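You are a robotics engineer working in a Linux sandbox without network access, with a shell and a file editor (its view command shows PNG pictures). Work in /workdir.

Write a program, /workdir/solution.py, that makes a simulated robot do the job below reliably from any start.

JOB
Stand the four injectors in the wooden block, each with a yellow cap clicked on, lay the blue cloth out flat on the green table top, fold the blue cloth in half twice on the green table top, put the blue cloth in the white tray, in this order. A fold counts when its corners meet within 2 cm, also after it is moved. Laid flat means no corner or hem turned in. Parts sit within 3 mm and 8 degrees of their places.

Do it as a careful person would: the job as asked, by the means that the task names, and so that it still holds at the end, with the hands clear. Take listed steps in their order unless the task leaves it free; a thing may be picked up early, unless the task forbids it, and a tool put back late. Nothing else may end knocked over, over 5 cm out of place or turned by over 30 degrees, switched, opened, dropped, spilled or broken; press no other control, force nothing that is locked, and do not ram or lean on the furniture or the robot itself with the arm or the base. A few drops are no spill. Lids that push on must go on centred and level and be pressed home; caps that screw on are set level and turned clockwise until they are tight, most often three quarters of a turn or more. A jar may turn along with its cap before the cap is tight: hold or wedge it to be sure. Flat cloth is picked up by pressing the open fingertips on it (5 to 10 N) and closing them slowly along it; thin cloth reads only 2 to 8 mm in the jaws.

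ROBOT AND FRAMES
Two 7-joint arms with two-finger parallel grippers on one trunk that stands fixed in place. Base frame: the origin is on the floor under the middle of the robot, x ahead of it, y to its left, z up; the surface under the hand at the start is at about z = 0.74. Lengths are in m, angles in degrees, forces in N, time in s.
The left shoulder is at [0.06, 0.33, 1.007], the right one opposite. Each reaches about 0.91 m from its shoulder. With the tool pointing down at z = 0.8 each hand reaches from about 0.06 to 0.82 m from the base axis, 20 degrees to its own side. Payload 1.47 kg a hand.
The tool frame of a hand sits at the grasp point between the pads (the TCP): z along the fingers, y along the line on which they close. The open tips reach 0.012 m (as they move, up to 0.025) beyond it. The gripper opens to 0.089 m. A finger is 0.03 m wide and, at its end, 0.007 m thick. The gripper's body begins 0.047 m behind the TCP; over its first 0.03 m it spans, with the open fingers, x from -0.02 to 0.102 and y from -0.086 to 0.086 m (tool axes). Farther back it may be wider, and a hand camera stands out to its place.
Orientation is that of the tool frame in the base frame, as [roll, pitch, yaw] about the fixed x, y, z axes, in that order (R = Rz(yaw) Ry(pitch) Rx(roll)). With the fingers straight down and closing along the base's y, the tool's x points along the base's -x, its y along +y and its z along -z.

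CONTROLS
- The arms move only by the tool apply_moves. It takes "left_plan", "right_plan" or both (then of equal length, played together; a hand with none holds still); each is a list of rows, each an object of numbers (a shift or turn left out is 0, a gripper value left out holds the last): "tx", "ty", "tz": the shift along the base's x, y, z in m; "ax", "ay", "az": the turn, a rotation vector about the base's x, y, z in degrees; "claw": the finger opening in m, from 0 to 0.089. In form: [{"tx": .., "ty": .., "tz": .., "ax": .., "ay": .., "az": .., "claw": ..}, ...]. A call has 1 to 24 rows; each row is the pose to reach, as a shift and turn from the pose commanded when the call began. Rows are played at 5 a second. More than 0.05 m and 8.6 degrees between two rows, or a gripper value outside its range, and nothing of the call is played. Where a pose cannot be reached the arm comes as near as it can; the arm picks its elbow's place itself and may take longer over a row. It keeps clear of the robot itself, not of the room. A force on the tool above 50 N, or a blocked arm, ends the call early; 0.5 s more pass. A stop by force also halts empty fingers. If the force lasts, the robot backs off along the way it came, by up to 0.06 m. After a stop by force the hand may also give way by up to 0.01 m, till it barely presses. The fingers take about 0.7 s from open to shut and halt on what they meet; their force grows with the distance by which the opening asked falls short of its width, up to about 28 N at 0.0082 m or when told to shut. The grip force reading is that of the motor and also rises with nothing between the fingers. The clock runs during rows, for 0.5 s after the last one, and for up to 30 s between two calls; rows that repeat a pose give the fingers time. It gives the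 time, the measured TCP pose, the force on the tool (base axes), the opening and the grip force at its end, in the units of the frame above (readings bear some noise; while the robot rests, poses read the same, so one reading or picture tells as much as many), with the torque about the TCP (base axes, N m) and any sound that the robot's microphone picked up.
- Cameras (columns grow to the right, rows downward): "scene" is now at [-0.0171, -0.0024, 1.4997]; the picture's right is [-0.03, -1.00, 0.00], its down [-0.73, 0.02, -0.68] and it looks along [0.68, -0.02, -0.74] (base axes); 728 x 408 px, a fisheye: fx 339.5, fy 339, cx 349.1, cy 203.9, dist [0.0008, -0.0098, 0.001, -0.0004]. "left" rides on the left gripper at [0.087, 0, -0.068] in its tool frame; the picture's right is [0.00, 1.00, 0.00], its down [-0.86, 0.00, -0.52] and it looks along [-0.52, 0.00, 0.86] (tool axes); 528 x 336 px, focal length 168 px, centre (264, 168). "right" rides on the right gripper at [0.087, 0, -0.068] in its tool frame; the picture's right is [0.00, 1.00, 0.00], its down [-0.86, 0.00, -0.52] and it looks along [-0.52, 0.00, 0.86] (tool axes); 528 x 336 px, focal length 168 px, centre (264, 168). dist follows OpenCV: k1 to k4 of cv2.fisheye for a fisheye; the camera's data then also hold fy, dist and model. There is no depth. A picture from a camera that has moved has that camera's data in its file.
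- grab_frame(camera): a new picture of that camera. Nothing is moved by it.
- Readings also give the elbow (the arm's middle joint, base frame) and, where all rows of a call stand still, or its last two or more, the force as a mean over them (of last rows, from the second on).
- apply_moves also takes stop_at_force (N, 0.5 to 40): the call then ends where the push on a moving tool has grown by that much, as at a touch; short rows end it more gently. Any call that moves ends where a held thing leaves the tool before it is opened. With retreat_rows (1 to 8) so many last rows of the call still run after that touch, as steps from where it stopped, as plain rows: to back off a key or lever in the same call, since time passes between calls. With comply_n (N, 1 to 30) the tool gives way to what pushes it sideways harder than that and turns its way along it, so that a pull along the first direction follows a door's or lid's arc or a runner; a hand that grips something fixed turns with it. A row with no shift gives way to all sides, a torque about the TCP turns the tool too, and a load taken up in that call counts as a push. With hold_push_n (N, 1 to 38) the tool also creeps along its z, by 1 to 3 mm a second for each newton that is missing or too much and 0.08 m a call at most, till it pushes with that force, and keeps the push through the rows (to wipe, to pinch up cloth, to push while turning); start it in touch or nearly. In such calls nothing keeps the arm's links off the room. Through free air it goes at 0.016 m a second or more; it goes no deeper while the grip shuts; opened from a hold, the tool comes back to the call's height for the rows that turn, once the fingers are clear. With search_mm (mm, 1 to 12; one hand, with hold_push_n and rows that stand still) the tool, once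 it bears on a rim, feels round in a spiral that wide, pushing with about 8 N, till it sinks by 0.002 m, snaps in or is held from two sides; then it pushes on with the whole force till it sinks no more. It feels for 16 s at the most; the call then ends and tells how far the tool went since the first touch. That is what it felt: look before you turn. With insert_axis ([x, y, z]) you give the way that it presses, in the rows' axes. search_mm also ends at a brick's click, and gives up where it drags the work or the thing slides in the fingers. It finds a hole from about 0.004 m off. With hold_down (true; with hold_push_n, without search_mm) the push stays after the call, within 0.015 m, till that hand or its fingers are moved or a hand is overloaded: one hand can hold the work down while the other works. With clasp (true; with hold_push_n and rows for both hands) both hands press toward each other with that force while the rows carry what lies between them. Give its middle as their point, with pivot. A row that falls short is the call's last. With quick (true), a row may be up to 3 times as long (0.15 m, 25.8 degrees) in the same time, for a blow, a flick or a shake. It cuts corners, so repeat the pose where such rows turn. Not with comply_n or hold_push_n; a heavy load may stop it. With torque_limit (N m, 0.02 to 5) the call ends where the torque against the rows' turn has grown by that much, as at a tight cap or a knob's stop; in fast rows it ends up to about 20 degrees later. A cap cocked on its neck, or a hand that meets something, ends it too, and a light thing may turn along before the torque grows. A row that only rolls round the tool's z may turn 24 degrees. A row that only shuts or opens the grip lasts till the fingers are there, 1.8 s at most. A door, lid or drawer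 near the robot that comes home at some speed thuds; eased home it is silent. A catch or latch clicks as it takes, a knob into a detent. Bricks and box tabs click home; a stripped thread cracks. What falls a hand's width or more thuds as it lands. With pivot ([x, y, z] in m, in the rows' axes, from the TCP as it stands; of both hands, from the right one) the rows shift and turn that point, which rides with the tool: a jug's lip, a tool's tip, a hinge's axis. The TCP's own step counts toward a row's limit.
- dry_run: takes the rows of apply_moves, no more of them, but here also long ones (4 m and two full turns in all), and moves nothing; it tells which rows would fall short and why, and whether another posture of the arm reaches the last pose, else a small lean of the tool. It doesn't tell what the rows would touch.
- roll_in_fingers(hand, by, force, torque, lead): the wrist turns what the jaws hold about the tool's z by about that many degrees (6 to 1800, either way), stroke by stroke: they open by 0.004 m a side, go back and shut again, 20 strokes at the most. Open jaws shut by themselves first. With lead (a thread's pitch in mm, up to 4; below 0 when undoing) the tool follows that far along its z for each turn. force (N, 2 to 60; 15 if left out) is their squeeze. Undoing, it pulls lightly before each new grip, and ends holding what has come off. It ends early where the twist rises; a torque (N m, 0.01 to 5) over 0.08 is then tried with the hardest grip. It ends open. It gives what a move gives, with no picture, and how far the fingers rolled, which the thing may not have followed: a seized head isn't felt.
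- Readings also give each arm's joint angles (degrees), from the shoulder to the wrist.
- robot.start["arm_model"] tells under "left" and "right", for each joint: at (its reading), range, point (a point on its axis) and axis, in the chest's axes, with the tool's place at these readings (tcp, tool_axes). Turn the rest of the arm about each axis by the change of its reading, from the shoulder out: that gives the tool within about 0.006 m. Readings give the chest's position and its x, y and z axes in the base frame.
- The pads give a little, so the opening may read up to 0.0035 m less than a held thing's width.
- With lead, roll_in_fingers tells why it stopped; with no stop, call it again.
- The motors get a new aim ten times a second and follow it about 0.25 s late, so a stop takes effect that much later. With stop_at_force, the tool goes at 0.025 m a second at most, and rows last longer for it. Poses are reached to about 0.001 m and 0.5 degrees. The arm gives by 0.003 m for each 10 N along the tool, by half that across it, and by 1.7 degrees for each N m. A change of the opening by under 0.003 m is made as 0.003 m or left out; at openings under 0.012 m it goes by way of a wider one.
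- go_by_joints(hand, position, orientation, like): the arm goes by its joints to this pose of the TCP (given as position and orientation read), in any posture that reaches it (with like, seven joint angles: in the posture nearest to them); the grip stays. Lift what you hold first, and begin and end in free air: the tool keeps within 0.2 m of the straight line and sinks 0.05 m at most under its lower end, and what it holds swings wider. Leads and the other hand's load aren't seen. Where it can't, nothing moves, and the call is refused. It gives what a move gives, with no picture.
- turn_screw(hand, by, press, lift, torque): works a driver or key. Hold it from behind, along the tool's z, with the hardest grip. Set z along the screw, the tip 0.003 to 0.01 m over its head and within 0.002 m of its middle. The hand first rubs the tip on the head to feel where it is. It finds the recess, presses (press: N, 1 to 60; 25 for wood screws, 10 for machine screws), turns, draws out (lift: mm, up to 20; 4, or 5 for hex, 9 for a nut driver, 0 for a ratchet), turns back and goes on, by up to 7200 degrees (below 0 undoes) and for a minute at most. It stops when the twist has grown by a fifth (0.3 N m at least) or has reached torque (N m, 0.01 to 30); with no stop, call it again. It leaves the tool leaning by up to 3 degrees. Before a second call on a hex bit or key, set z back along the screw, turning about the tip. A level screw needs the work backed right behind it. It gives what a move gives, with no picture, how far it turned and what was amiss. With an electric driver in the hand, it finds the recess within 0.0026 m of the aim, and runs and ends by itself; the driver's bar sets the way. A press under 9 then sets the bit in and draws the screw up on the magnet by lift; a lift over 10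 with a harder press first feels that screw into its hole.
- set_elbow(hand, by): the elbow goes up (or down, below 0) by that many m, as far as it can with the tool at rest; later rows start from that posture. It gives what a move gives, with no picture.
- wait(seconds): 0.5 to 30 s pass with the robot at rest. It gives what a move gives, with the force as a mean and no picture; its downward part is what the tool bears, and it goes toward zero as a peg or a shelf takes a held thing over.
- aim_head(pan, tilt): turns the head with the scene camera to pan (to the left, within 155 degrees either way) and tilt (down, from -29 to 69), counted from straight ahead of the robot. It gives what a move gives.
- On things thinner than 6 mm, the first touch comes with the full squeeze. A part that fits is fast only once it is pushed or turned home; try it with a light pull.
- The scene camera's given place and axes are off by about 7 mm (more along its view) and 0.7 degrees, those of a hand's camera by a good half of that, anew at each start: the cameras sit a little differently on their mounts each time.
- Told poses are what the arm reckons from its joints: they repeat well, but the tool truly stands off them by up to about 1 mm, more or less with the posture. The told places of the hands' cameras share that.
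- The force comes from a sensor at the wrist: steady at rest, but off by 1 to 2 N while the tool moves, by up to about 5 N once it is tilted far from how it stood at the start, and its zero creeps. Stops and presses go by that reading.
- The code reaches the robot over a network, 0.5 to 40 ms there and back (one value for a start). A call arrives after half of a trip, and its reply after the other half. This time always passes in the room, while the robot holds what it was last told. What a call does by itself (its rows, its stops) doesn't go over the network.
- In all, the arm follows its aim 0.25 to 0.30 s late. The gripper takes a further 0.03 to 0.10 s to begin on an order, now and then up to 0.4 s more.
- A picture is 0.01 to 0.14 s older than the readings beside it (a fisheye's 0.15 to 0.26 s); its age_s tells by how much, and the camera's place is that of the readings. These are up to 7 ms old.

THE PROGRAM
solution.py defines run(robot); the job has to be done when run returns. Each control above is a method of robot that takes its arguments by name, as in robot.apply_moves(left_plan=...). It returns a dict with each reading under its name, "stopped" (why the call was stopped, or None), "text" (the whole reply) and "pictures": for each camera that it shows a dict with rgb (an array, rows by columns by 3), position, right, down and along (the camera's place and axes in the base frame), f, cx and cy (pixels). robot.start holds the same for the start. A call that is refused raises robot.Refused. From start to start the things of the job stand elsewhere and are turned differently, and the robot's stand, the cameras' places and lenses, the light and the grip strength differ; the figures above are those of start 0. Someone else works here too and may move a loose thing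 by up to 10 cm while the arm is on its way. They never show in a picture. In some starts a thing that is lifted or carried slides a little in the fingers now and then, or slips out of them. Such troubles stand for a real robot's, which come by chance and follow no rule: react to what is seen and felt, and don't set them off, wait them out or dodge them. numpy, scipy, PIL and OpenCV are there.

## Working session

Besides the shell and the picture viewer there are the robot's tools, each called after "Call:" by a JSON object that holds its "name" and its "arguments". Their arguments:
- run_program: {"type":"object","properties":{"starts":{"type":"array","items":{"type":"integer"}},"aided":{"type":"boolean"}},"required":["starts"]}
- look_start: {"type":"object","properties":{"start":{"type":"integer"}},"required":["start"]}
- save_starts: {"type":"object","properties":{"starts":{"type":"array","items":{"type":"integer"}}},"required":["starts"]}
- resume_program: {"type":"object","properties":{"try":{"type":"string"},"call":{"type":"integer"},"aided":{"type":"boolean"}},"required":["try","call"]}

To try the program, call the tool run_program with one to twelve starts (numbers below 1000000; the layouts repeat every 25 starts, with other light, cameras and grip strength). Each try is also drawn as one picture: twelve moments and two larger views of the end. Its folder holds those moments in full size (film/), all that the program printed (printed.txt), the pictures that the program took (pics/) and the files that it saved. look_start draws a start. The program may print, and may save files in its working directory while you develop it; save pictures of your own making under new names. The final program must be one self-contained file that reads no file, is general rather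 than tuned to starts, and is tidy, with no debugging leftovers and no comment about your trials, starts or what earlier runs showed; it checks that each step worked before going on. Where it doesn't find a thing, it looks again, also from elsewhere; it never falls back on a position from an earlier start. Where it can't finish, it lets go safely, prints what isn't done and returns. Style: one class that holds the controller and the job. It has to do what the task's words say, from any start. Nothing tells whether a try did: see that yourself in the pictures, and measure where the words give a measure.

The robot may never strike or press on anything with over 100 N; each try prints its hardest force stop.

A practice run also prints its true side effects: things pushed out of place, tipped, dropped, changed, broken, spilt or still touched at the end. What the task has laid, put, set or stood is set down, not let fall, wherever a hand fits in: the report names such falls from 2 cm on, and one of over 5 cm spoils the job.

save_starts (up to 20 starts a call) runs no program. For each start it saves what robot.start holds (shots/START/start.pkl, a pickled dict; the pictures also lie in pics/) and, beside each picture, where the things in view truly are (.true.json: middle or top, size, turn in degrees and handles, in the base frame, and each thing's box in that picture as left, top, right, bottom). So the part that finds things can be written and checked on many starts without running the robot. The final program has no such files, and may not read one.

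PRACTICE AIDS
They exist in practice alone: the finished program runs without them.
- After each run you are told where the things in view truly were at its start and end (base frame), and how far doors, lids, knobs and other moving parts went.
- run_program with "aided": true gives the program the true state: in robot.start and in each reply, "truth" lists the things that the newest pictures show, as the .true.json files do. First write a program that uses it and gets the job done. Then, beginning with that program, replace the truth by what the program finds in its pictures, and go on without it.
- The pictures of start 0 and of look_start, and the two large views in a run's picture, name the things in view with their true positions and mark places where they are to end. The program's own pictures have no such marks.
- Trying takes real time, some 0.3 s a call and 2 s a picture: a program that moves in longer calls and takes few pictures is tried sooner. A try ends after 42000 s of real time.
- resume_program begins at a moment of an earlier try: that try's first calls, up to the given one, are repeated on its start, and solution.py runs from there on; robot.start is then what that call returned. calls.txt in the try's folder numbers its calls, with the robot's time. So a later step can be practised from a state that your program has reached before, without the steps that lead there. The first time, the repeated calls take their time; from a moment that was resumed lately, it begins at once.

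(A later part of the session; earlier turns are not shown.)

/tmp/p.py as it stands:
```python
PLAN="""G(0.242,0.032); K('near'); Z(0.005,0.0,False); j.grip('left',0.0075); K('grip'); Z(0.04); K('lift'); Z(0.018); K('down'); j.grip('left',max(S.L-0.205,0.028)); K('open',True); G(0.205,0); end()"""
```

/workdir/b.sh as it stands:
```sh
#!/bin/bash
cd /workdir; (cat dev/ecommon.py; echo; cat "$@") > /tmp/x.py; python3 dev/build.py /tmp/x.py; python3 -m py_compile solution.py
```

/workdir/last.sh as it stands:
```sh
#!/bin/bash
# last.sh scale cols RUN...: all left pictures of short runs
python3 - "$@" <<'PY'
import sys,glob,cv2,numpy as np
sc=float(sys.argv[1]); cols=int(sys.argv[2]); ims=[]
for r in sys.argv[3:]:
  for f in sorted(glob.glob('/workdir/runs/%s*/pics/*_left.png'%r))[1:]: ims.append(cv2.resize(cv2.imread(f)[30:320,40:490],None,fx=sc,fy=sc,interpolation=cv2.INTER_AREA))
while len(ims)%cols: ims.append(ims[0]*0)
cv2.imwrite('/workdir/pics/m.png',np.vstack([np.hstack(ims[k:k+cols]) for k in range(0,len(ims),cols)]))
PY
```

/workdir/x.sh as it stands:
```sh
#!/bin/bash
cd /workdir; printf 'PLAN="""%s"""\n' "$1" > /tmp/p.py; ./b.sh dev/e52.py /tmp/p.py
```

```bash
cd /workdir; ./last.sh 0.55 4 128 129; cat runs/12[89]_start*/log.txt
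```

```text
> start (-67,152,3) (-67,152,1) (-65,-155,1) (-66,-155,7) w88.8 z69 L313 asym -4 top10 F 0.0
> near  (-70,132,3) (-70,131,1) (-65,-136,1) (-66,-136,7) w30.7 z2 L278 asym -1 top29 F 2.1
> grip  (-71,124,2) (-69,126,1) (-62,-130,1) (-63,-129,7) w12.9 z2 L263 asym -2 top43 F 23.1
> lift  (-70,136,2) (-68,139,1) (-62,-126,1) (-63,-118,8) w11.2 z36 L264 asym 17 top55 F 15.4
> down  (-72,137,2) (-70,140,1) (-64,-125,1) (-66,-118,8) w11.2 z18 L263 asym 20 top36 F 14.7
> open  (-72,137,2) (-70,140,1) (-64,-125,1) (-66,-117,8) w58.1 z22 L263 asym 20 top35 F 0.1
> up    (-88,74,1) (-75,95,1) (-66,-101,1) (-69,-95,6) w4.3 z37 L202 asym -0 top72 F 27.8
> hang  (-79,46,75) (-70,13,40) (-63,6,36) (-76,-21,50) w4.3 z146 L156 asym 16 top181 F 27.9
> start (-67,152,2) (-64,150,1) (-66,-160,1) (-65,-156,10) w88.8 z68 L316 asym -5 top10 F 0.1
> near  (-71,131,2) (-68,129,1) (-67,-143,1) (-66,-135,9) w31.2 z2 L279 asym 0 top29 F 1.6
> grip  (-67,129,2) (-64,127,1) (-62,-147,1) (-63,-128,9) w12.7 z2 L276 asym -7 top31 F 17.0
> lift  (-69,123,1) (-63,129,1) (-60,-151,1) (-62,-132,10) w12.4 z36 L274 asym -15 top52 F 16.3
> down  (-72,124,1) (-66,129,1) (-63,-151,1) (-66,-132,9) w12.4 z18 L273 asym -15 top36 F 16.0
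> open  (-72,124,1) (-66,129,1) (-63,-151,1) (-66,-132,9) w68.4 z24 L273 asym -15 top32 F 0.0
> up    (-74,98,1) (-68,102,1) (-65,-105,1) (-67,-86,7) w6.7 z35 L204 asym 1 top67 F 18.2
> hang  (-87,27,52) (-68,4,34) (-66,-10,30) (-59,-27,52) w6.7 z146 L157 asym 17 top177 F 17.7
```

View /workdir/pics/m.png

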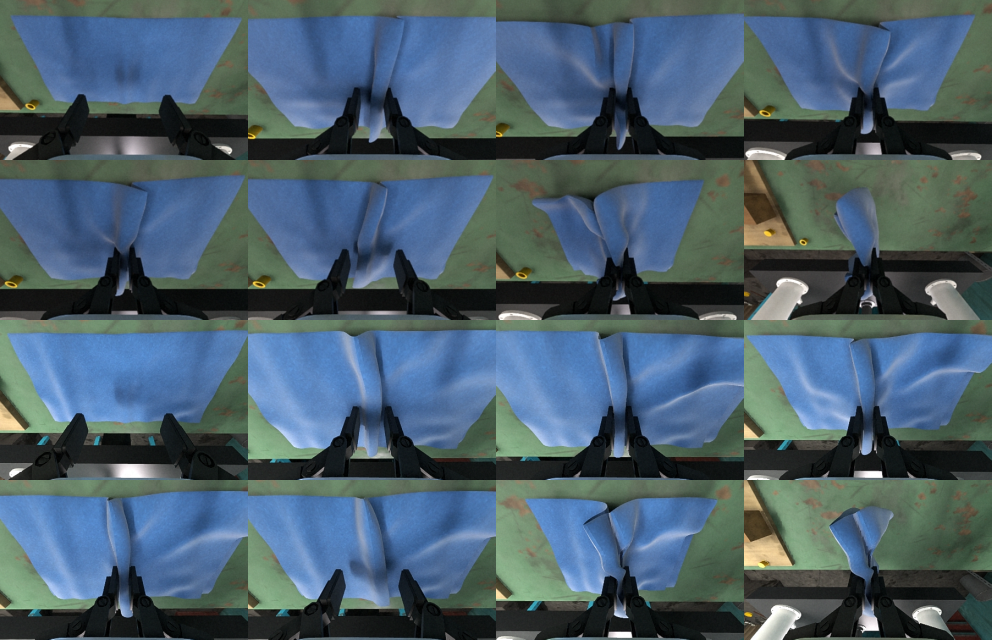

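```bash
cd /workdir && ./x.sh "G(0.273,0); K('crease'); Z(0.009,0.02); away(); K('s0',True); G(0.242,0.040); away(); K('s1',True); G(0.205,0); end()"
```

```text
(no output)
```

Call:
{"name": "resume_program", "arguments": {"try": "115_start262", "call": 247, "aided": true}}

```text
start 262: the program ran to its end; ended at 579 s after 28 calls; force stops 0; side effects: wiper is still touched; picture: runs/130_start262/film.png
truly, at the start (base frame, m): tested injector middle [0.52, 0.394, 0.802], turned -90.0 degrees; tested injector middle [0.481, 0.395, 0.764], turned -161.0 degrees; tested injector middle [0.461, 0.345, 0.764], turned 0.0 degrees; tested injector middle [0.479, 0.264, 0.781], turned -53.0 degrees; yellow dust cap middle [0.346, 0.268, 0.759], turned -115.0 degrees; yellow dust cap middle [0.331, 0.433, 0.748], turned 0.0 degrees; yellow dust cap middle [0.31, 0.193, 0.747], turned -105.0 degrees; yellow dust cap middle [0.372, 0.409, 0.759], turned -101.0 degrees; blue cloth middle [0.447, -0.34, 0.76], its own corners [[0.555, -0.309, 0.747], [0.512, -0.403, 0.741], [0.356, -0.345, 0.741], [0.445, -0.255, 0.748]], 24% lying open; green table top top [0.62, 0.14, 0.74], turned -90.0 degrees; cloth tray top [0.723, 0.309, 0.744], turned -86.0 degrees; carrying block middle [0.418, 0.325, 0.777], turned -91.0 degrees; injector board middle [0.43, 0.325, 0.77], turned -90.0 degrees; white tray middle [0.723, 0.309, 0.751], turned -86.0 degrees; orange t-shirt middle [0.413, 0.605, 0.783], its own corners (two of the hem, then the upper outer ends) [[0.294, 0.605, 0.749], [0.452, 0.621, 0.745], [0.314, 0.489, 0.756], [0.336, 0.686, 0.749]], the middle of its top edge [0.541, 0.534, 0.746], 14% lying open; laundry tray middle [0.42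, 0.597, 0.762], turned -90.0 degrees
truly, at the end (base frame, m): tested injector middle [0.52, 0.394, 0.802], turned -90.0 degrees; tested injector middle [0.481, 0.395, 0.764], turned -161.0 degrees; tested injector middle [0.479, 0.264, 0.781], turned -53.0 degrees; yellow dust cap middle [0.346, 0.268, 0.759], turned -115.0 degrees; yellow dust cap middle [0.31, 0.193, 0.747], turned -105.0 degrees; blue cloth middle [0.392, -0.009, 0.856], its own corners [[0.327, 0.018, 0.79], [0.326, 0.002, 0.775], [0.33, -0.001, 0.776], [0.32, -0.023, 0.794]], 8% lying open; green table top top [0.62, 0.14, 0.74], turned -90.0 degrees; red peg middle [0.635, -0.205, 0.746], turned -4.0 degrees; carrying block middle [0.418, 0.325, 0.777], turned -91.0 degrees; injector board middle [0.43, 0.325, 0.77], turned -90.0 degrees; yellow peg middle [0.635, -0.255, 0.746], turned 5.0 degrees
```

```bash
cd /workdir && ./x.sh "G(0.242,0.042,24); away(); K('s1',True); G(0.208,0.03,24); K('30'); j.slide_fingers(['left'],24); K('shut'); end()"
```

```text
(no output)
```

Call:
{"name": "resume_program", "arguments": {"try": "115_start262", "call": 247, "aided": true}}

```text
start 262: the program ran to its end; ended at 664 s after 24 calls; force stops 0; side effects: wiper is still touched; picture: runs/131_start262/film.png
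truly, at the start (base frame, m): tested injector middle [0.52, 0.394, 0.802], turned -90.0 degrees; tested injector middle [0.481, 0.395, 0.764], turned -161.0 degrees; tested injector middle [0.461, 0.345, 0.764], turned 0.0 degrees; tested injector middle [0.479, 0.264, 0.781], turned -53.0 degrees; yellow dust cap middle [0.346, 0.268, 0.759], turned -115.0 degrees; yellow dust cap middle [0.331, 0.433, 0.748], turned 0.0 degrees; yellow dust cap middle [0.31, 0.193, 0.747], turned -105.0 degrees; yellow dust cap middle [0.372, 0.409, 0.759], turned -101.0 degrees; blue cloth middle [0.447, -0.34, 0.76], its own corners [[0.555, -0.309, 0.747], [0.512, -0.403, 0.741], [0.356, -0.345, 0.741], [0.445, -0.255, 0.748]], 24% lying open; green table top top [0.62, 0.14, 0.74], turned -90.0 degrees; cloth tray top [0.723, 0.309, 0.744], turned -86.0 degrees; carrying block middle [0.418, 0.325, 0.777], turned -91.0 degrees; injector board middle [0.43, 0.325, 0.77], turned -90.0 degrees; white tray middle [0.723, 0.309, 0.751], turned -86.0 degrees; orange t-shirt middle [0.413, 0.605, 0.783], its own corners (two of the hem, then the upper outer ends) [[0.294, 0.605, 0.749], [0.452, 0.621, 0.745], [0.314, 0.489, 0.756], [0.336, 0.686, 0.749]], the middle of its top edge [0.541, 0.534, 0.746], 14% lying open; laundry tray middle [0.42, 0.597, 0.762], turned -90.0 degrees
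truly, at the end (base frame, m): tested injector middle [0.52, 0.394, 0.802], turned -90.0 degrees; tested injector middle [0.481, 0.395, 0.764], turned -161.0 degrees; tested injector middle [0.479, 0.264, 0.781], turned -53.0 degrees; yellow dust cap middle [0.346, 0.268, 0.759], turned -115.0 degrees; yellow dust cap middle [0.31, 0.193, 0.747], turned -105.0 degrees; blue cloth middle [0.388, -0.001, 0.798], its own corners [[0.311, 0.04, 0.741], [0.316, 0.049, 0.741], [0.314, -0.043, 0.741], [0.313, -0.043, 0.743]], 18% lying open; green table top top [0.62, 0.14, 0.74], turned -90.0 degrees; red peg middle [0.635, -0.205, 0.746], turned -4.0 degrees; carrying block middle [0.418, 0.325, 0.777], turned -91.0 degrees; injector board middle [0.43, 0.325, 0.77], turned -90.0 degrees; yellow peg middle [0.635, -0.255, 0.746], turned 5.0 degrees; peg tin middle [0.745, -0.225, 0.755], turned 0.0 degrees
```

```bash
cd /workdir && ./x.sh "G(0.205,0.062,4); away(); K('s1',True); G(0.205,0.03,4); K('30'); j.slide_fingers(['left'],4); K('shut'); end()"
```

```text
(no output)
```

Call:
{"name": "resume_program", "arguments": {"try": "115_start262", "call": 247, "aided": true}}

```text
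start 262: the program ran to its end; ended at 562 s after 24 calls; force stops 0; side effects: wiper is still touched; picture: runs/132_start262/film.png
truly, at the start (base frame, m): tested injector middle [0.52, 0.394, 0.802], turned -90.0 degrees; tested injector middle [0.481, 0.395, 0.764], turned -161.0 degrees; tested injector middle [0.461, 0.345, 0.764], turned 0.0 degrees; tested injector middle [0.479, 0.264, 0.781], turned -53.0 degrees; yellow dust cap middle [0.346, 0.268, 0.759], turned -115.0 degrees; yellow dust cap middle [0.331, 0.433, 0.748], turned 0.0 degrees; yellow dust cap middle [0.31, 0.193, 0.747], turned -105.0 degrees; yellow dust cap middle [0.372, 0.409, 0.759], turned -101.0 degrees; blue cloth middle [0.447, -0.34, 0.76], its own corners [[0.555, -0.309, 0.747], [0.512, -0.403, 0.741], [0.356, -0.345, 0.741], [0.445, -0.255, 0.748]], 24% lying open; green table top top [0.62, 0.14, 0.74], turned -90.0 degrees; cloth tray top [0.723, 0.309, 0.744], turned -86.0 degrees; carrying block middle [0.418, 0.325, 0.777], turned -91.0 degrees; injector board middle [0.43, 0.325, 0.77], turned -90.0 degrees; white tray middle [0.723, 0.309, 0.751], turned -86.0 degrees; orange t-shirt middle [0.413, 0.605, 0.783], its own corners (two of the hem, then the upper outer ends) [[0.294, 0.605, 0.749], [0.452, 0.621, 0.745], [0.314, 0.489, 0.756], [0.336, 0.686, 0.749]], the middle of its top edge [0.541, 0.534, 0.746], 14% lying open; laundry tray middle [0.42, 0.597, 0.762], turned -90.0 degrees
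truly, at the end (base frame, m): tested injector middle [0.52, 0.394, 0.802], turned -90.0 degrees; tested injector middle [0.481, 0.395, 0.764], turned -161.0 degrees; tested injector middle [0.479, 0.264, 0.781], turned -53.0 degrees; yellow dust cap middle [0.346, 0.268, 0.759], turned -115.0 degrees; yellow dust cap middle [0.31, 0.193, 0.747], turned -105.0 degrees; blue cloth middle [0.388, -0.01, 0.846], its own corners [[0.293, -0.003, 0.822], [0.321, -0.022, 0.75], [0.325, -0.02, 0.781], [0.32, -0.035, 0.785]], 9% lying open; green table top top [0.62, 0.14, 0.74], turned -90.0 degrees; red peg middle [0.635, -0.205, 0.746], turned -4.0 degrees; carrying block middle [0.418, 0.325, 0.777], turned -91.0 degrees; injector board middle [0.43, 0.325, 0.77], turned -90.0 degrees; yellow peg middle [0.635, -0.255, 0.746], turned 5.0 degrees
```

```bash
cd /workdir; ./last.sh 0.5 6 130 131 132; cat runs/13[012]_start*/log.txt | grep -v start
```

```text
> crease (-69,137,3) (-67,144,1) (-65,-150,1) (-68,-135,7) w2.3 z2 L294 asym -3 top25 F 10.5
> s0    (-65,148,2) (-62,154,1) (-61,-160,1) (-66,-145,7) w88.8 z68 L308 asym -4 top21 F 0.0
> s1    (-61,142,2) (-58,148,1) (-59,-149,1) (-64,-135,8) w88.8 z69 L291 asym -0 top31 F 0.0
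> up    (-64,83,3) (-58,93,1) (-61,-99,1) (-67,-79,6) w3.3 z37 L188 asym -6 top93 F 27.8
> hang  (-57,28,50) (-58,12,35) (-54,9,36) (-64,-13,54) w3.3 z147 L140 asym 0 top202 F 28.3
  #6 SHORT left [ 0.385  -0.01    0.7698] [ 0.3816 -0.0064  0.7569] [ 34.8  21.1  10.8 129.5  -6.2  30.1  49.9]
> s1    (-58,152,2) (-55,154,1) (-56,-151,1) (-56,-149,7) w88.8 z68 L297 asym 4 top25 F 0.0
> 30    (-66,110,2) (-63,113,1) (-59,-108,1) (-60,-105,9) w84.2 z-29 L221 asym 11 top46 F 7.1
> shut  (-66,110,2) (-63,113,1) (-59,-108,1) (-60,-106,9) w84.2 z-29 L220 asym 10 top46 F 7.9
> up    (-65,108,2) (-62,113,1) (-58,-108,1) (-59,-106,7) w18.2 z1 L222 asym 8 top44 F 17.7
  #22 SHORT left [ 0.3864 -0.0108  0.8755] [ 0.3841 -0.0065  0.8615] [ 33.6   7.8  12.6 126.4  -2.1  46.   47.3]
> hang  (-73,46,1) (-68,55,1) (-70,-37,1) (-71,-37,3) w10.6 z96 L140 asym -0 top136 F 25.5
> s1    (-67,140,3) (-67,139,1) (-63,-143,1) (-64,-143,7) w88.8 z69 L290 asym -2 top26 F 0.0
> 30    (-69,113,2) (-69,117,1) (-62,-115,1) (-64,-113,8) w28.1 z2 L242 asym 5 top34 F 0.6
> shut  (-86,76,1) (-72,111,1) (-59,-114,1) (-60,-111,7) w11.6 z3 L232 asym 4 top34 F 26.8
> up    (-93,59,4) (-72,109,1) (-62,-96,1) (-64,-93,6) w4.0 z40 L213 asym 17 top71 F 27.8
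> hang  (-92,7,82) (-64,-12,10) (-60,-10,41) (-65,-25,45) w4.0 z151 L140 asym -0 top182 F 27.4
```

View /workdir/pics/m.png

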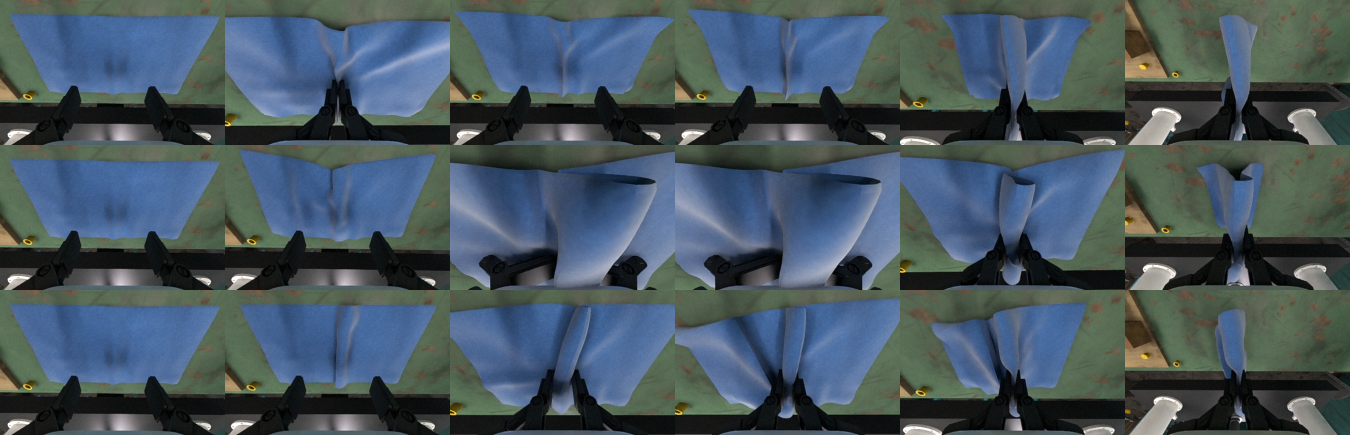

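```bash
cd /workdir && ./x.sh "G(0.273,0.016); K('crease'); away(); K('s0',True); G(0.242,0.040); away(); K('s1',True); G(0.205,0); end()"
```

```text
(no output)
```

Call:
{"name": "resume_program", "arguments": {"try": "115_start262", "call": 247, "aided": true}}

```text
start 262: the program ran to its end; ended at 568 s after 27 calls; force stops 0; side effects: wiper is still touched; picture: runs/133_start262/film.png
truly, at the start (base frame, m): tested injector middle [0.52, 0.394, 0.802], turned -90.0 degrees; tested injector middle [0.481, 0.395, 0.764], turned -161.0 degrees; tested injector middle [0.461, 0.345, 0.764], turned 0.0 degrees; tested injector middle [0.479, 0.264, 0.781], turned -53.0 degrees; yellow dust cap middle [0.346, 0.268, 0.759], turned -115.0 degrees; yellow dust cap middle [0.331, 0.433, 0.748], turned 0.0 degrees; yellow dust cap middle [0.31, 0.193, 0.747], turned -105.0 degrees; yellow dust cap middle [0.372, 0.409, 0.759], turned -101.0 degrees; blue cloth middle [0.447, -0.34, 0.76], its own corners [[0.555, -0.309, 0.747], [0.512, -0.403, 0.741], [0.356, -0.345, 0.741], [0.445, -0.255, 0.748]], 24% lying open; green table top top [0.62, 0.14, 0.74], turned -90.0 degrees; cloth tray top [0.723, 0.309, 0.744], turned -86.0 degrees; carrying block middle [0.418, 0.325, 0.777], turned -91.0 degrees; injector board middle [0.43, 0.325, 0.77], turned -90.0 degrees; white tray middle [0.723, 0.309, 0.751], turned -86.0 degrees; orange t-shirt middle [0.413, 0.605, 0.783], its own corners (two of the hem, then the upper outer ends) [[0.294, 0.605, 0.749], [0.452, 0.621, 0.745], [0.314, 0.489, 0.756], [0.336, 0.686, 0.749]], the middle of its top edge [0.541, 0.534, 0.746], 14% lying open; laundry tray middle [0.42, 0.597,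 0.762], turned -90.0 degrees
truly, at the end (base frame, m): tested injector middle [0.52, 0.394, 0.802], turned -90.0 degrees; tested injector middle [0.481, 0.395, 0.764], turned -161.0 degrees; tested injector middle [0.479, 0.264, 0.781], turned -53.0 degrees; yellow dust cap middle [0.346, 0.268, 0.759], turned -115.0 degrees; yellow dust cap middle [0.31, 0.193, 0.747], turned -105.0 degrees; blue cloth middle [0.391, -0.012, 0.856], its own corners [[0.327, 0.012, 0.79], [0.331, -0.01, 0.774], [0.329, -0.008, 0.776], [0.32, -0.027, 0.795]], 7% lying open; green table top top [0.62, 0.14, 0.74], turned -90.0 degrees; red peg middle [0.635, -0.205, 0.746], turned -4.0 degrees; carrying block middle [0.418, 0.325, 0.777], turned -91.0 degrees; injector board middle [0.43, 0.325, 0.77], turned -90.0 degrees; yellow peg middle [0.635, -0.255, 0.746], turned 5.0 degrees; peg tin middle [0.745, -0.225, 0.755], turned 0.0 degrees
```

Call:
{"name": "resume_program", "arguments": {"try": "115_start255", "call": 264, "aided": true}}

```text
start 255: the program ran to its end; ended at 610 s after 27 calls; force stops 0; side effects: wiper is still touched; picture: runs/134_start255/film.png
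truly, at the start (base frame, m): tested injector middle [0.57, 0.344, 0.802], turned -90.0 degrees; tested injector middle [0.57, 0.298, 0.802], turned -90.0 degrees; tested injector middle [0.57, 0.252, 0.802], turned -90.0 degrees; tested injector middle [0.57, 0.206, 0.802], turned -90.0 degrees; yellow dust cap middle [0.357, 0.352, 0.759], turned 44.0 degrees; yellow dust cap middle [0.392, 0.323, 0.759], turned -179.0 degrees; yellow dust cap middle [0.358, 0.251, 0.759], turned -65.0 degrees; yellow dust cap middle [0.534, 0.341, 0.759], turned -178.0 degrees; blue cloth middle [0.464, -0.365, 0.757], its own corners [[0.593, -0.367, 0.741], [0.509, -0.436, 0.741], [0.407, -0.371, 0.741], [0.472, -0.239, 0.741]], 30% lying open; green table top top [0.67, 0.09, 0.74], turned -90.0 degrees; cloth tray top [0.754, 0.264, 0.744], turned -95.0 degrees; carrying block middle [0.472, 0.275, 0.777], turned -90.0 degrees; injector board middle [0.48, 0.275, 0.77], turned -90.0 degrees
truly, at the end (base frame, m): tested injector middle [0.57, 0.344, 0.802], turned -90.0 degrees; tested injector middle [0.57, 0.298, 0.802], turned -90.0 degrees; tested injector middle [0.57, 0.252, 0.802], turned -90.0 degrees; tested injector middle [0.57, 0.206, 0.802], turned -90.0 degrees; yellow dust cap middle [0.357, 0.352, 0.759], turned 44.0 degrees; yellow dust cap middle [0.392, 0.323, 0.759], turned -179.0 degrees; yellow dust cap middle [0.358, 0.251, 0.759], turned -65.0 degrees; blue cloth middle [0.438, -0.056, 0.845], its own corners [[0.362, -0.058, 0.766], [0.367, -0.061, 0.766], [0.369, -0.065, 0.771], [0.373, -0.082, 0.792]], 7% lying open; green table top top [0.67, 0.09, 0.74], turned -90.0 degrees; carrying block middle [0.472, 0.275, 0.777], turned -90.0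 degrees; red peg middle [0.685, -0.255, 0.746], turned -4.0 degrees; injector board middle [0.48, 0.275, 0.77], turned -90.0 degrees; yellow peg middle [0.685, -0.305, 0.746], turned 5.0 degrees
```

```bash
cd /workdir && ./x.sh "G(0.273,0); K('crease'); j.slide_fingers(['left'],9,0.042); away(); K('s0',True); G(0.242,0.040); away(); K('s1',True); G(0.205,0); end()"
```

```text
(no output)
```

Call:
{"name": "resume_program", "arguments": {"try": "115_start262", "call": 247, "aided": true}}

```text
start 262: the program ran to its end; ended at 579 s after 29 calls; force stops 0; side effects: wiper is still touched; picture: runs/135_start262/film.png
truly, at the start (base frame, m): tested injector middle [0.52, 0.394, 0.802], turned -90.0 degrees; tested injector middle [0.481, 0.395, 0.764], turned -161.0 degrees; tested injector middle [0.461, 0.345, 0.764], turned 0.0 degrees; tested injector middle [0.479, 0.264, 0.781], turned -53.0 degrees; yellow dust cap middle [0.346, 0.268, 0.759], turned -115.0 degrees; yellow dust cap middle [0.331, 0.433, 0.748], turned 0.0 degrees; yellow dust cap middle [0.31, 0.193, 0.747], turned -105.0 degrees; yellow dust cap middle [0.372, 0.409, 0.759], turned -101.0 degrees; blue cloth middle [0.447, -0.34, 0.76], its own corners [[0.555, -0.309, 0.747], [0.512, -0.403, 0.741], [0.356, -0.345, 0.741], [0.445, -0.255, 0.748]], 24% lying open; green table top top [0.62, 0.14, 0.74], turned -90.0 degrees; cloth tray top [0.723, 0.309, 0.744], turned -86.0 degrees; carrying block middle [0.418, 0.325, 0.777], turned -91.0 degrees; injector board middle [0.43, 0.325, 0.77], turned -90.0 degrees; white tray middle [0.723, 0.309, 0.751], turned -86.0 degrees; orange t-shirt middle [0.413, 0.605, 0.783], its own corners (two of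 the hem, then the upper outer ends) [[0.294, 0.605, 0.749], [0.452, 0.621, 0.745], [0.314, 0.489, 0.756], [0.336, 0.686, 0.749]], the middle of its top edge [0.541, 0.534, 0.746], 14% lying open; laundry tray middle [0.42, 0.597, 0.762], turned -90.0 degrees
truly, at the end (base frame, m): tested injector middle [0.52, 0.394, 0.802], turned -90.0 degrees; tested injector middle [0.481, 0.395, 0.764], turned -161.0 degrees; tested injector middle [0.479, 0.264, 0.781], turned -53.0 degrees; yellow dust cap middle [0.346, 0.268, 0.759], turned -115.0 degrees; yellow dust cap middle [0.31, 0.193, 0.747], turned -105.0 degrees; blue cloth middle [0.394, -0.01, 0.846], its own corners [[0.319, 0.013, 0.777], [0.318, 0.002, 0.778], [0.342, 0.01, 0.76], [0.335, -0.01, 0.773]], 8% lying open; green table top top [0.62, 0.14, 0.74], turned -90.0 degrees; red peg middle [0.635, -0.205, 0.746], turned -4.0 degrees; carrying block middle [0.418, 0.325, 0.777], turned -91.0 degrees; injector board middle [0.43, 0.325, 0.77], turned -90.0 degrees; yellow peg middle [0.635, -0.255, 0.746], turned 5.0 degrees; peg tin middle [0.745, -0.225, 0.755], turned 0.0 degrees
```

```bash
cd /workdir; ./last.sh 0.5 6 133 134 135; cat runs/13[345]_start*/log.txt | grep -v start
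```

```text
> crease (-69,139,2) (-69,142,1) (-67,-151,1) (-69,-139,8) w13.2 z2 L296 asym -3 top23 F 1.7
> s0    (-66,144,2) (-65,147,1) (-63,-156,1) (-66,-145,9) w88.8 z69 L302 asym -6 top22 F 0.0
> s1    (-65,142,2) (-63,147,1) (-61,-149,1) (-65,-136,7) w88.8 z69 L290 asym -0 top30 F 0.1
> up    (-66,84,2) (-60,91,1) (-65,-97,1) (-69,-78,6) w3.3 z38 L187 asym -6 top93 F 27.6
> hang  (-58,24,50) (-54,2,34) (-56,4,36) (-65,-15,55) w3.3 z148 L140 asym 0 top203 F 27.9
> crease (-70,140,2) (-68,139,1) (-67,-156,1) (-67,-142,9) w15.6 z2 L297 asym -2 top22 F 2.0
> s0    (-67,143,2) (-65,141,1) (-63,-160,1) (-64,-147,8) w88.8 z69 L300 asym -8 top20 F 0.0
> s1    (-65,144,2) (-63,142,1) (-62,-154,1) (-64,-140,8) w88.3 z69 L292 asym -3 top30 F 0.1
> up    (-68,108,2) (-65,109,1) (-71,-102,1) (-70,-84,7) w13.7 z36 L214 asym 10 top73 F 26.6
> hang  (-72,-6,26) (-67,-8,26) (-65,-13,31) (-61,-30,52) w13.7 z147 L140 asym -0 top183 F 25.8
> crease (-68,138,3) (-68,140,1) (-64,-150,1) (-66,-137,8) w2.3 z2 L291 asym -4 top33 F 10.7
> s0    (-61,148,2) (-61,150,1) (-61,-163,1) (-65,-150,8) w88.8 z69 L308 asym -11 top17 F 0.1
> s1    (-61,144,2) (-60,145,1) (-61,-150,1) (-66,-137,9) w88.4 z69 L291 asym -4 top29 F 0.0
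> up    (-63,104,3) (-62,104,1) (-58,-111,1) (-63,-92,6) w13.2 z37 L212 asym -3 top76 F 27.6
> hang  (-65,29,37) (-66,18,38) (-42,26,20) (-49,6,33) w13.2 z147 L140 asym -0 top183 F 27.6
```

View /workdir/pics/m.png

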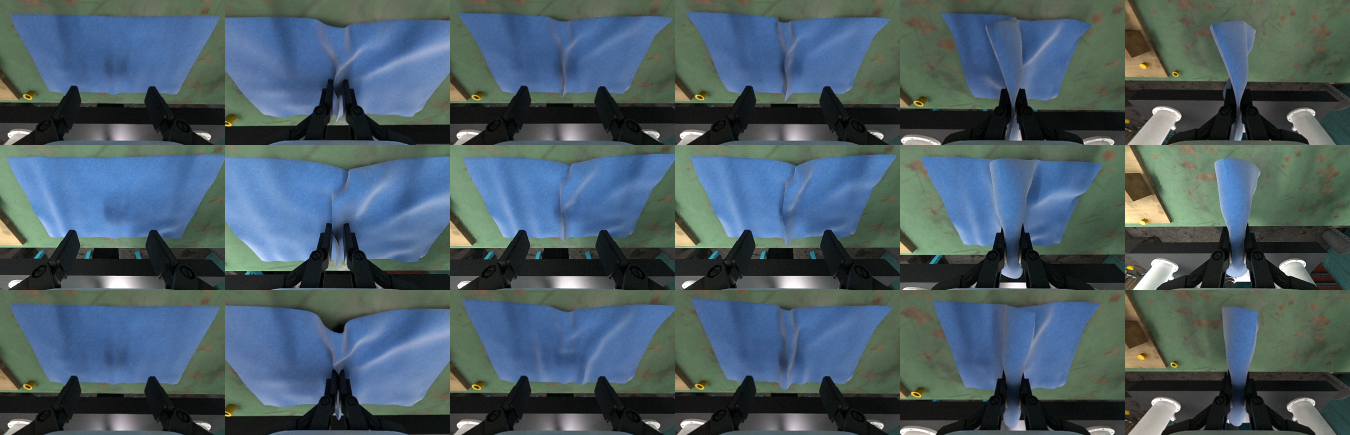

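```bash
cd /workdir; ls runs | tail -3; for s in 250 251 252 255 256 257 262 263; do grep -h "grasp\|loop" runs/115_start$s/log.txt | head -1; done; grep -h "^>#" runs/123_start*/log.txt | awk '$2 ~ /^L3[01]|^L29/ {print $2,$NF}' | tr '\n' ';'
```

```text
133_start262
134_start255
135_start262
  #452 loop 2 op 78.8 w 4.3 asym -3.9 rest 197
  #206 loop 2 op 83.2 w 4.9 asym 19.6 rest 220
  #250 loop 2 op 82.4 w 4.7 asym 0.3 rest 200
  #277 loop 2 op 81.1 w 4.0 asym -19.1 rest 220
  #251 loop 2 op 82.3 w 4.4 asym 1.1 rest 200
  #236 loop 2 op 83.0 w 6.5 asym 1.2 rest 209
  #260 loop 2 op 81.8 w 4.0 asym 5.0 rest 204
  #379 loop 2 op 82.1 w 3.8 asym -1.3 rest 201
L318 0.748;L311 0.751;L316 0.75;L308 0.752;L319 0.75;L310 0.751;L319 0.746;L312 0.749;L314 0.752;L313 0.751;L319 0.748;L311 0.751;L319 0.749;L312 0.751;L312 0.747;L299 0.756;L313 0.75;L317 0.747;L308 0.754;L312 0.752;
```

```bash
cd /workdir && ./x.sh "
Z(0.009,0.04); j.slide_fingers(['left'],9,0.022,across); away(); K('s0',True); G(0.242,0.040); away(); K('s1',True); G(0.205,0)
if j.width('left')>0.0095:
    j.shift('left',UP*0.04,step=0.01); K('up'); Z(0.018); j.grip('left',0.034); K('open',True); Z(0.009,0.034); j.slide_fingers(['left'],9)
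end()"
```

```text
(no output)
```

Call:
{"name": "resume_program", "arguments": {"try": "115_start262", "call": 247, "aided": true}}

```text
start 262: the program ran to its end; ended at 569 s after 25 calls; force stops 0; side effects: wiper is still touched; picture: runs/136_start262/film.png
truly, at the start (base frame, m): tested injector middle [0.52, 0.394, 0.802], turned -90.0 degrees; tested injector middle [0.481, 0.395, 0.764], turned -161.0 degrees; tested injector middle [0.461, 0.345, 0.764], turned 0.0 degrees; tested injector middle [0.479, 0.264, 0.781], turned -53.0 degrees; yellow dust cap middle [0.346, 0.268, 0.759], turned -115.0 degrees; yellow dust cap middle [0.331, 0.433, 0.748], turned 0.0 degrees; yellow dust cap middle [0.31, 0.193, 0.747], turned -105.0 degrees; yellow dust cap middle [0.372, 0.409, 0.759], turned -101.0 degrees; blue cloth middle [0.447, -0.34, 0.76], its own corners [[0.555, -0.309, 0.747], [0.512, -0.403, 0.741], [0.356, -0.345, 0.741], [0.445, -0.255, 0.748]], 24% lying open; green table top top [0.62, 0.14, 0.74], turned -90.0 degrees; cloth tray top [0.723, 0.309, 0.744], turned -86.0 degrees; carrying block middle [0.418, 0.325, 0.777], turned -91.0 degrees; injector board middle [0.43, 0.325, 0.77], turned -90.0 degrees; white tray middle [0.723, 0.309, 0.751], turned -86.0 degrees; orange t-shirt middle [0.413, 0.605, 0.783], its own corners (two of the hem, then the upper outer ends) [[0.294, 0.605, 0.749], [0.452, 0.621, 0.745], [0.314, 0.489, 0.756], [0.336, 0.686, 0.749]], the middle of its top edge [0.541, 0.534, 0.746], 14% lying open; laundry tray middle [0.42, 0.597, 0.762], turned -90.0 degrees
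truly, at the end (base frame, m): tested injector middle [0.52, 0.394, 0.802], turned -90.0 degrees; tested injector middle [0.481, 0.395, 0.764], turned -161.0 degrees; tested injector middle [0.479, 0.264, 0.781], turned -53.0 degrees; yellow dust cap middle [0.346, 0.268, 0.759], turned -115.0 degrees; yellow dust cap middle [0.31, 0.193, 0.747], turned -105.0 degrees; blue cloth middle [0.39, -0.006, 0.853], its own corners [[0.318, 0.005, 0.778], [0.32, -0.01, 0.776], [0.322, -0.009, 0.774], [0.318, -0.027, 0.793]], 7% lying open; green table top top [0.62, 0.14, 0.74], turned -90.0 degrees; red peg middle [0.635, -0.205, 0.746], turned -4.0 degrees; carrying block middle [0.418, 0.325, 0.777], turned -91.0 degrees; injector board middle [0.43, 0.325, 0.77], turned -90.0 degrees; yellow peg middle [0.635, -0.255, 0.746], turned 5.0 degrees
```

Call:
{"name": "resume_program", "arguments": {"try": "115_start255", "call": 264, "aided": true}}

```text
start 255: the program ran to its end; ended at 623 s after 35 calls; force stops 0; side effects: wiper is still touched; picture: runs/137_start255/film.png
truly, at the start (base frame, m): tested injector middle [0.57, 0.344, 0.802], turned -90.0 degrees; tested injector middle [0.57, 0.298, 0.802], turned -90.0 degrees; tested injector middle [0.57, 0.252, 0.802], turned -90.0 degrees; tested injector middle [0.57, 0.206, 0.802], turned -90.0 degrees; yellow dust cap middle [0.357, 0.352, 0.759], turned 44.0 degrees; yellow dust cap middle [0.392, 0.323, 0.759], turned -179.0 degrees; yellow dust cap middle [0.358, 0.251, 0.759], turned -65.0 degrees; yellow dust cap middle [0.534, 0.341, 0.759], turned -178.0 degrees; blue cloth middle [0.464, -0.365, 0.757], its own corners [[0.593, -0.367, 0.741], [0.509, -0.436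, 0.741], [0.407, -0.371, 0.741], [0.472, -0.239, 0.741]], 30% lying open; green table top top [0.67, 0.09, 0.74], turned -90.0 degrees; cloth tray top [0.754, 0.264, 0.744], turned -95.0 degrees; carrying block middle [0.472, 0.275, 0.777], turned -90.0 degrees; injector board middle [0.48, 0.275, 0.77], turned -90.0 degrees
truly, at the end (base frame, m): tested injector middle [0.57, 0.344, 0.802], turned -90.0 degrees; tested injector middle [0.57, 0.298, 0.802], turned -90.0 degrees; tested injector middle [0.57, 0.252, 0.802], turned -90.0 degrees; tested injector middle [0.57, 0.206, 0.802], turned -90.0 degrees; yellow dust cap middle [0.357, 0.352, 0.759], turned 44.0 degrees; yellow dust cap middle [0.392, 0.323, 0.759], turned -179.0 degrees; yellow dust cap middle [0.358, 0.251, 0.759], turned -65.0 degrees; blue cloth middle [0.44, -0.045, 0.866], its own corners [[0.365, -0.036, 0.79], [0.371, -0.047, 0.788], [0.367, -0.05, 0.789], [0.371, -0.068, 0.812]], 6% lying open; green table top top [0.67, 0.09, 0.74], turned -90.0 degrees; carrying block middle [0.472, 0.275, 0.777], turned -90.0 degrees; injector board middle [0.48, 0.275, 0.77], turned -90.0 degrees; red peg middle [0.685, -0.255, 0.746], turned -4.0 degrees; yellow peg middle [0.685, -0.305, 0.746], turned 5.0 degrees
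```

```bash
cd /workdir; ./last.sh 0.45 7 136 137; cat runs/13[67]_start*/log.txt | grep -v start
```

```text
> s0    (-67,153,3) (-67,152,1) (-64,-155,1) (-68,-141,8) w88.4 z68 L309 asym 3 top18 F 0.1
> s1    (-67,142,3) (-67,141,1) (-63,-149,1) (-68,-135,8) w88.4 z68 L290 asym -3 top32 F 0.1
> up    (-69,94,3) (-69,94,1) (-64,-98,1) (-69,-80,7) w5.3 z37 L194 asym 2 top87 F 3.7
> hang  (-67,13,38) (-65,-2,36) (-63,-1,34) (-67,-19,53) w5.3 z147 L200 asym 60 top197 F 4.0
> s0    (-68,153,2) (-65,152,1) (-64,-159,1) (-66,-142,8) w88.8 z69 L311 asym 4 top20 F 0.0
> s1    (-66,141,2) (-63,140,1) (-62,-151,1) (-66,-132,8) w88.3 z69 L288 asym -1 top33 F 0.1
> up    (-66,101,2) (-63,99,1) (-63,-105,1) (-66,-85,7) w9.6 z36 L205 asym 4 top80 F 25.5
> open  (-68,102,2) (-65,101,1) (-65,-104,1) (-68,-84,9) w33.6 z18 L205 asym 7 top56 F 0.0
> up    (-68,83,2) (-65,81,1) (-70,-78,1) (-69,-60,5) w7.6 z36 L165 asym 7 top90 F 12.0
> hang  (-70,7,50) (-64,-4,48) (-68,-7,49) (-64,-25,72) w7.6 z146 L175 asym 35 top198 F 11.9
```

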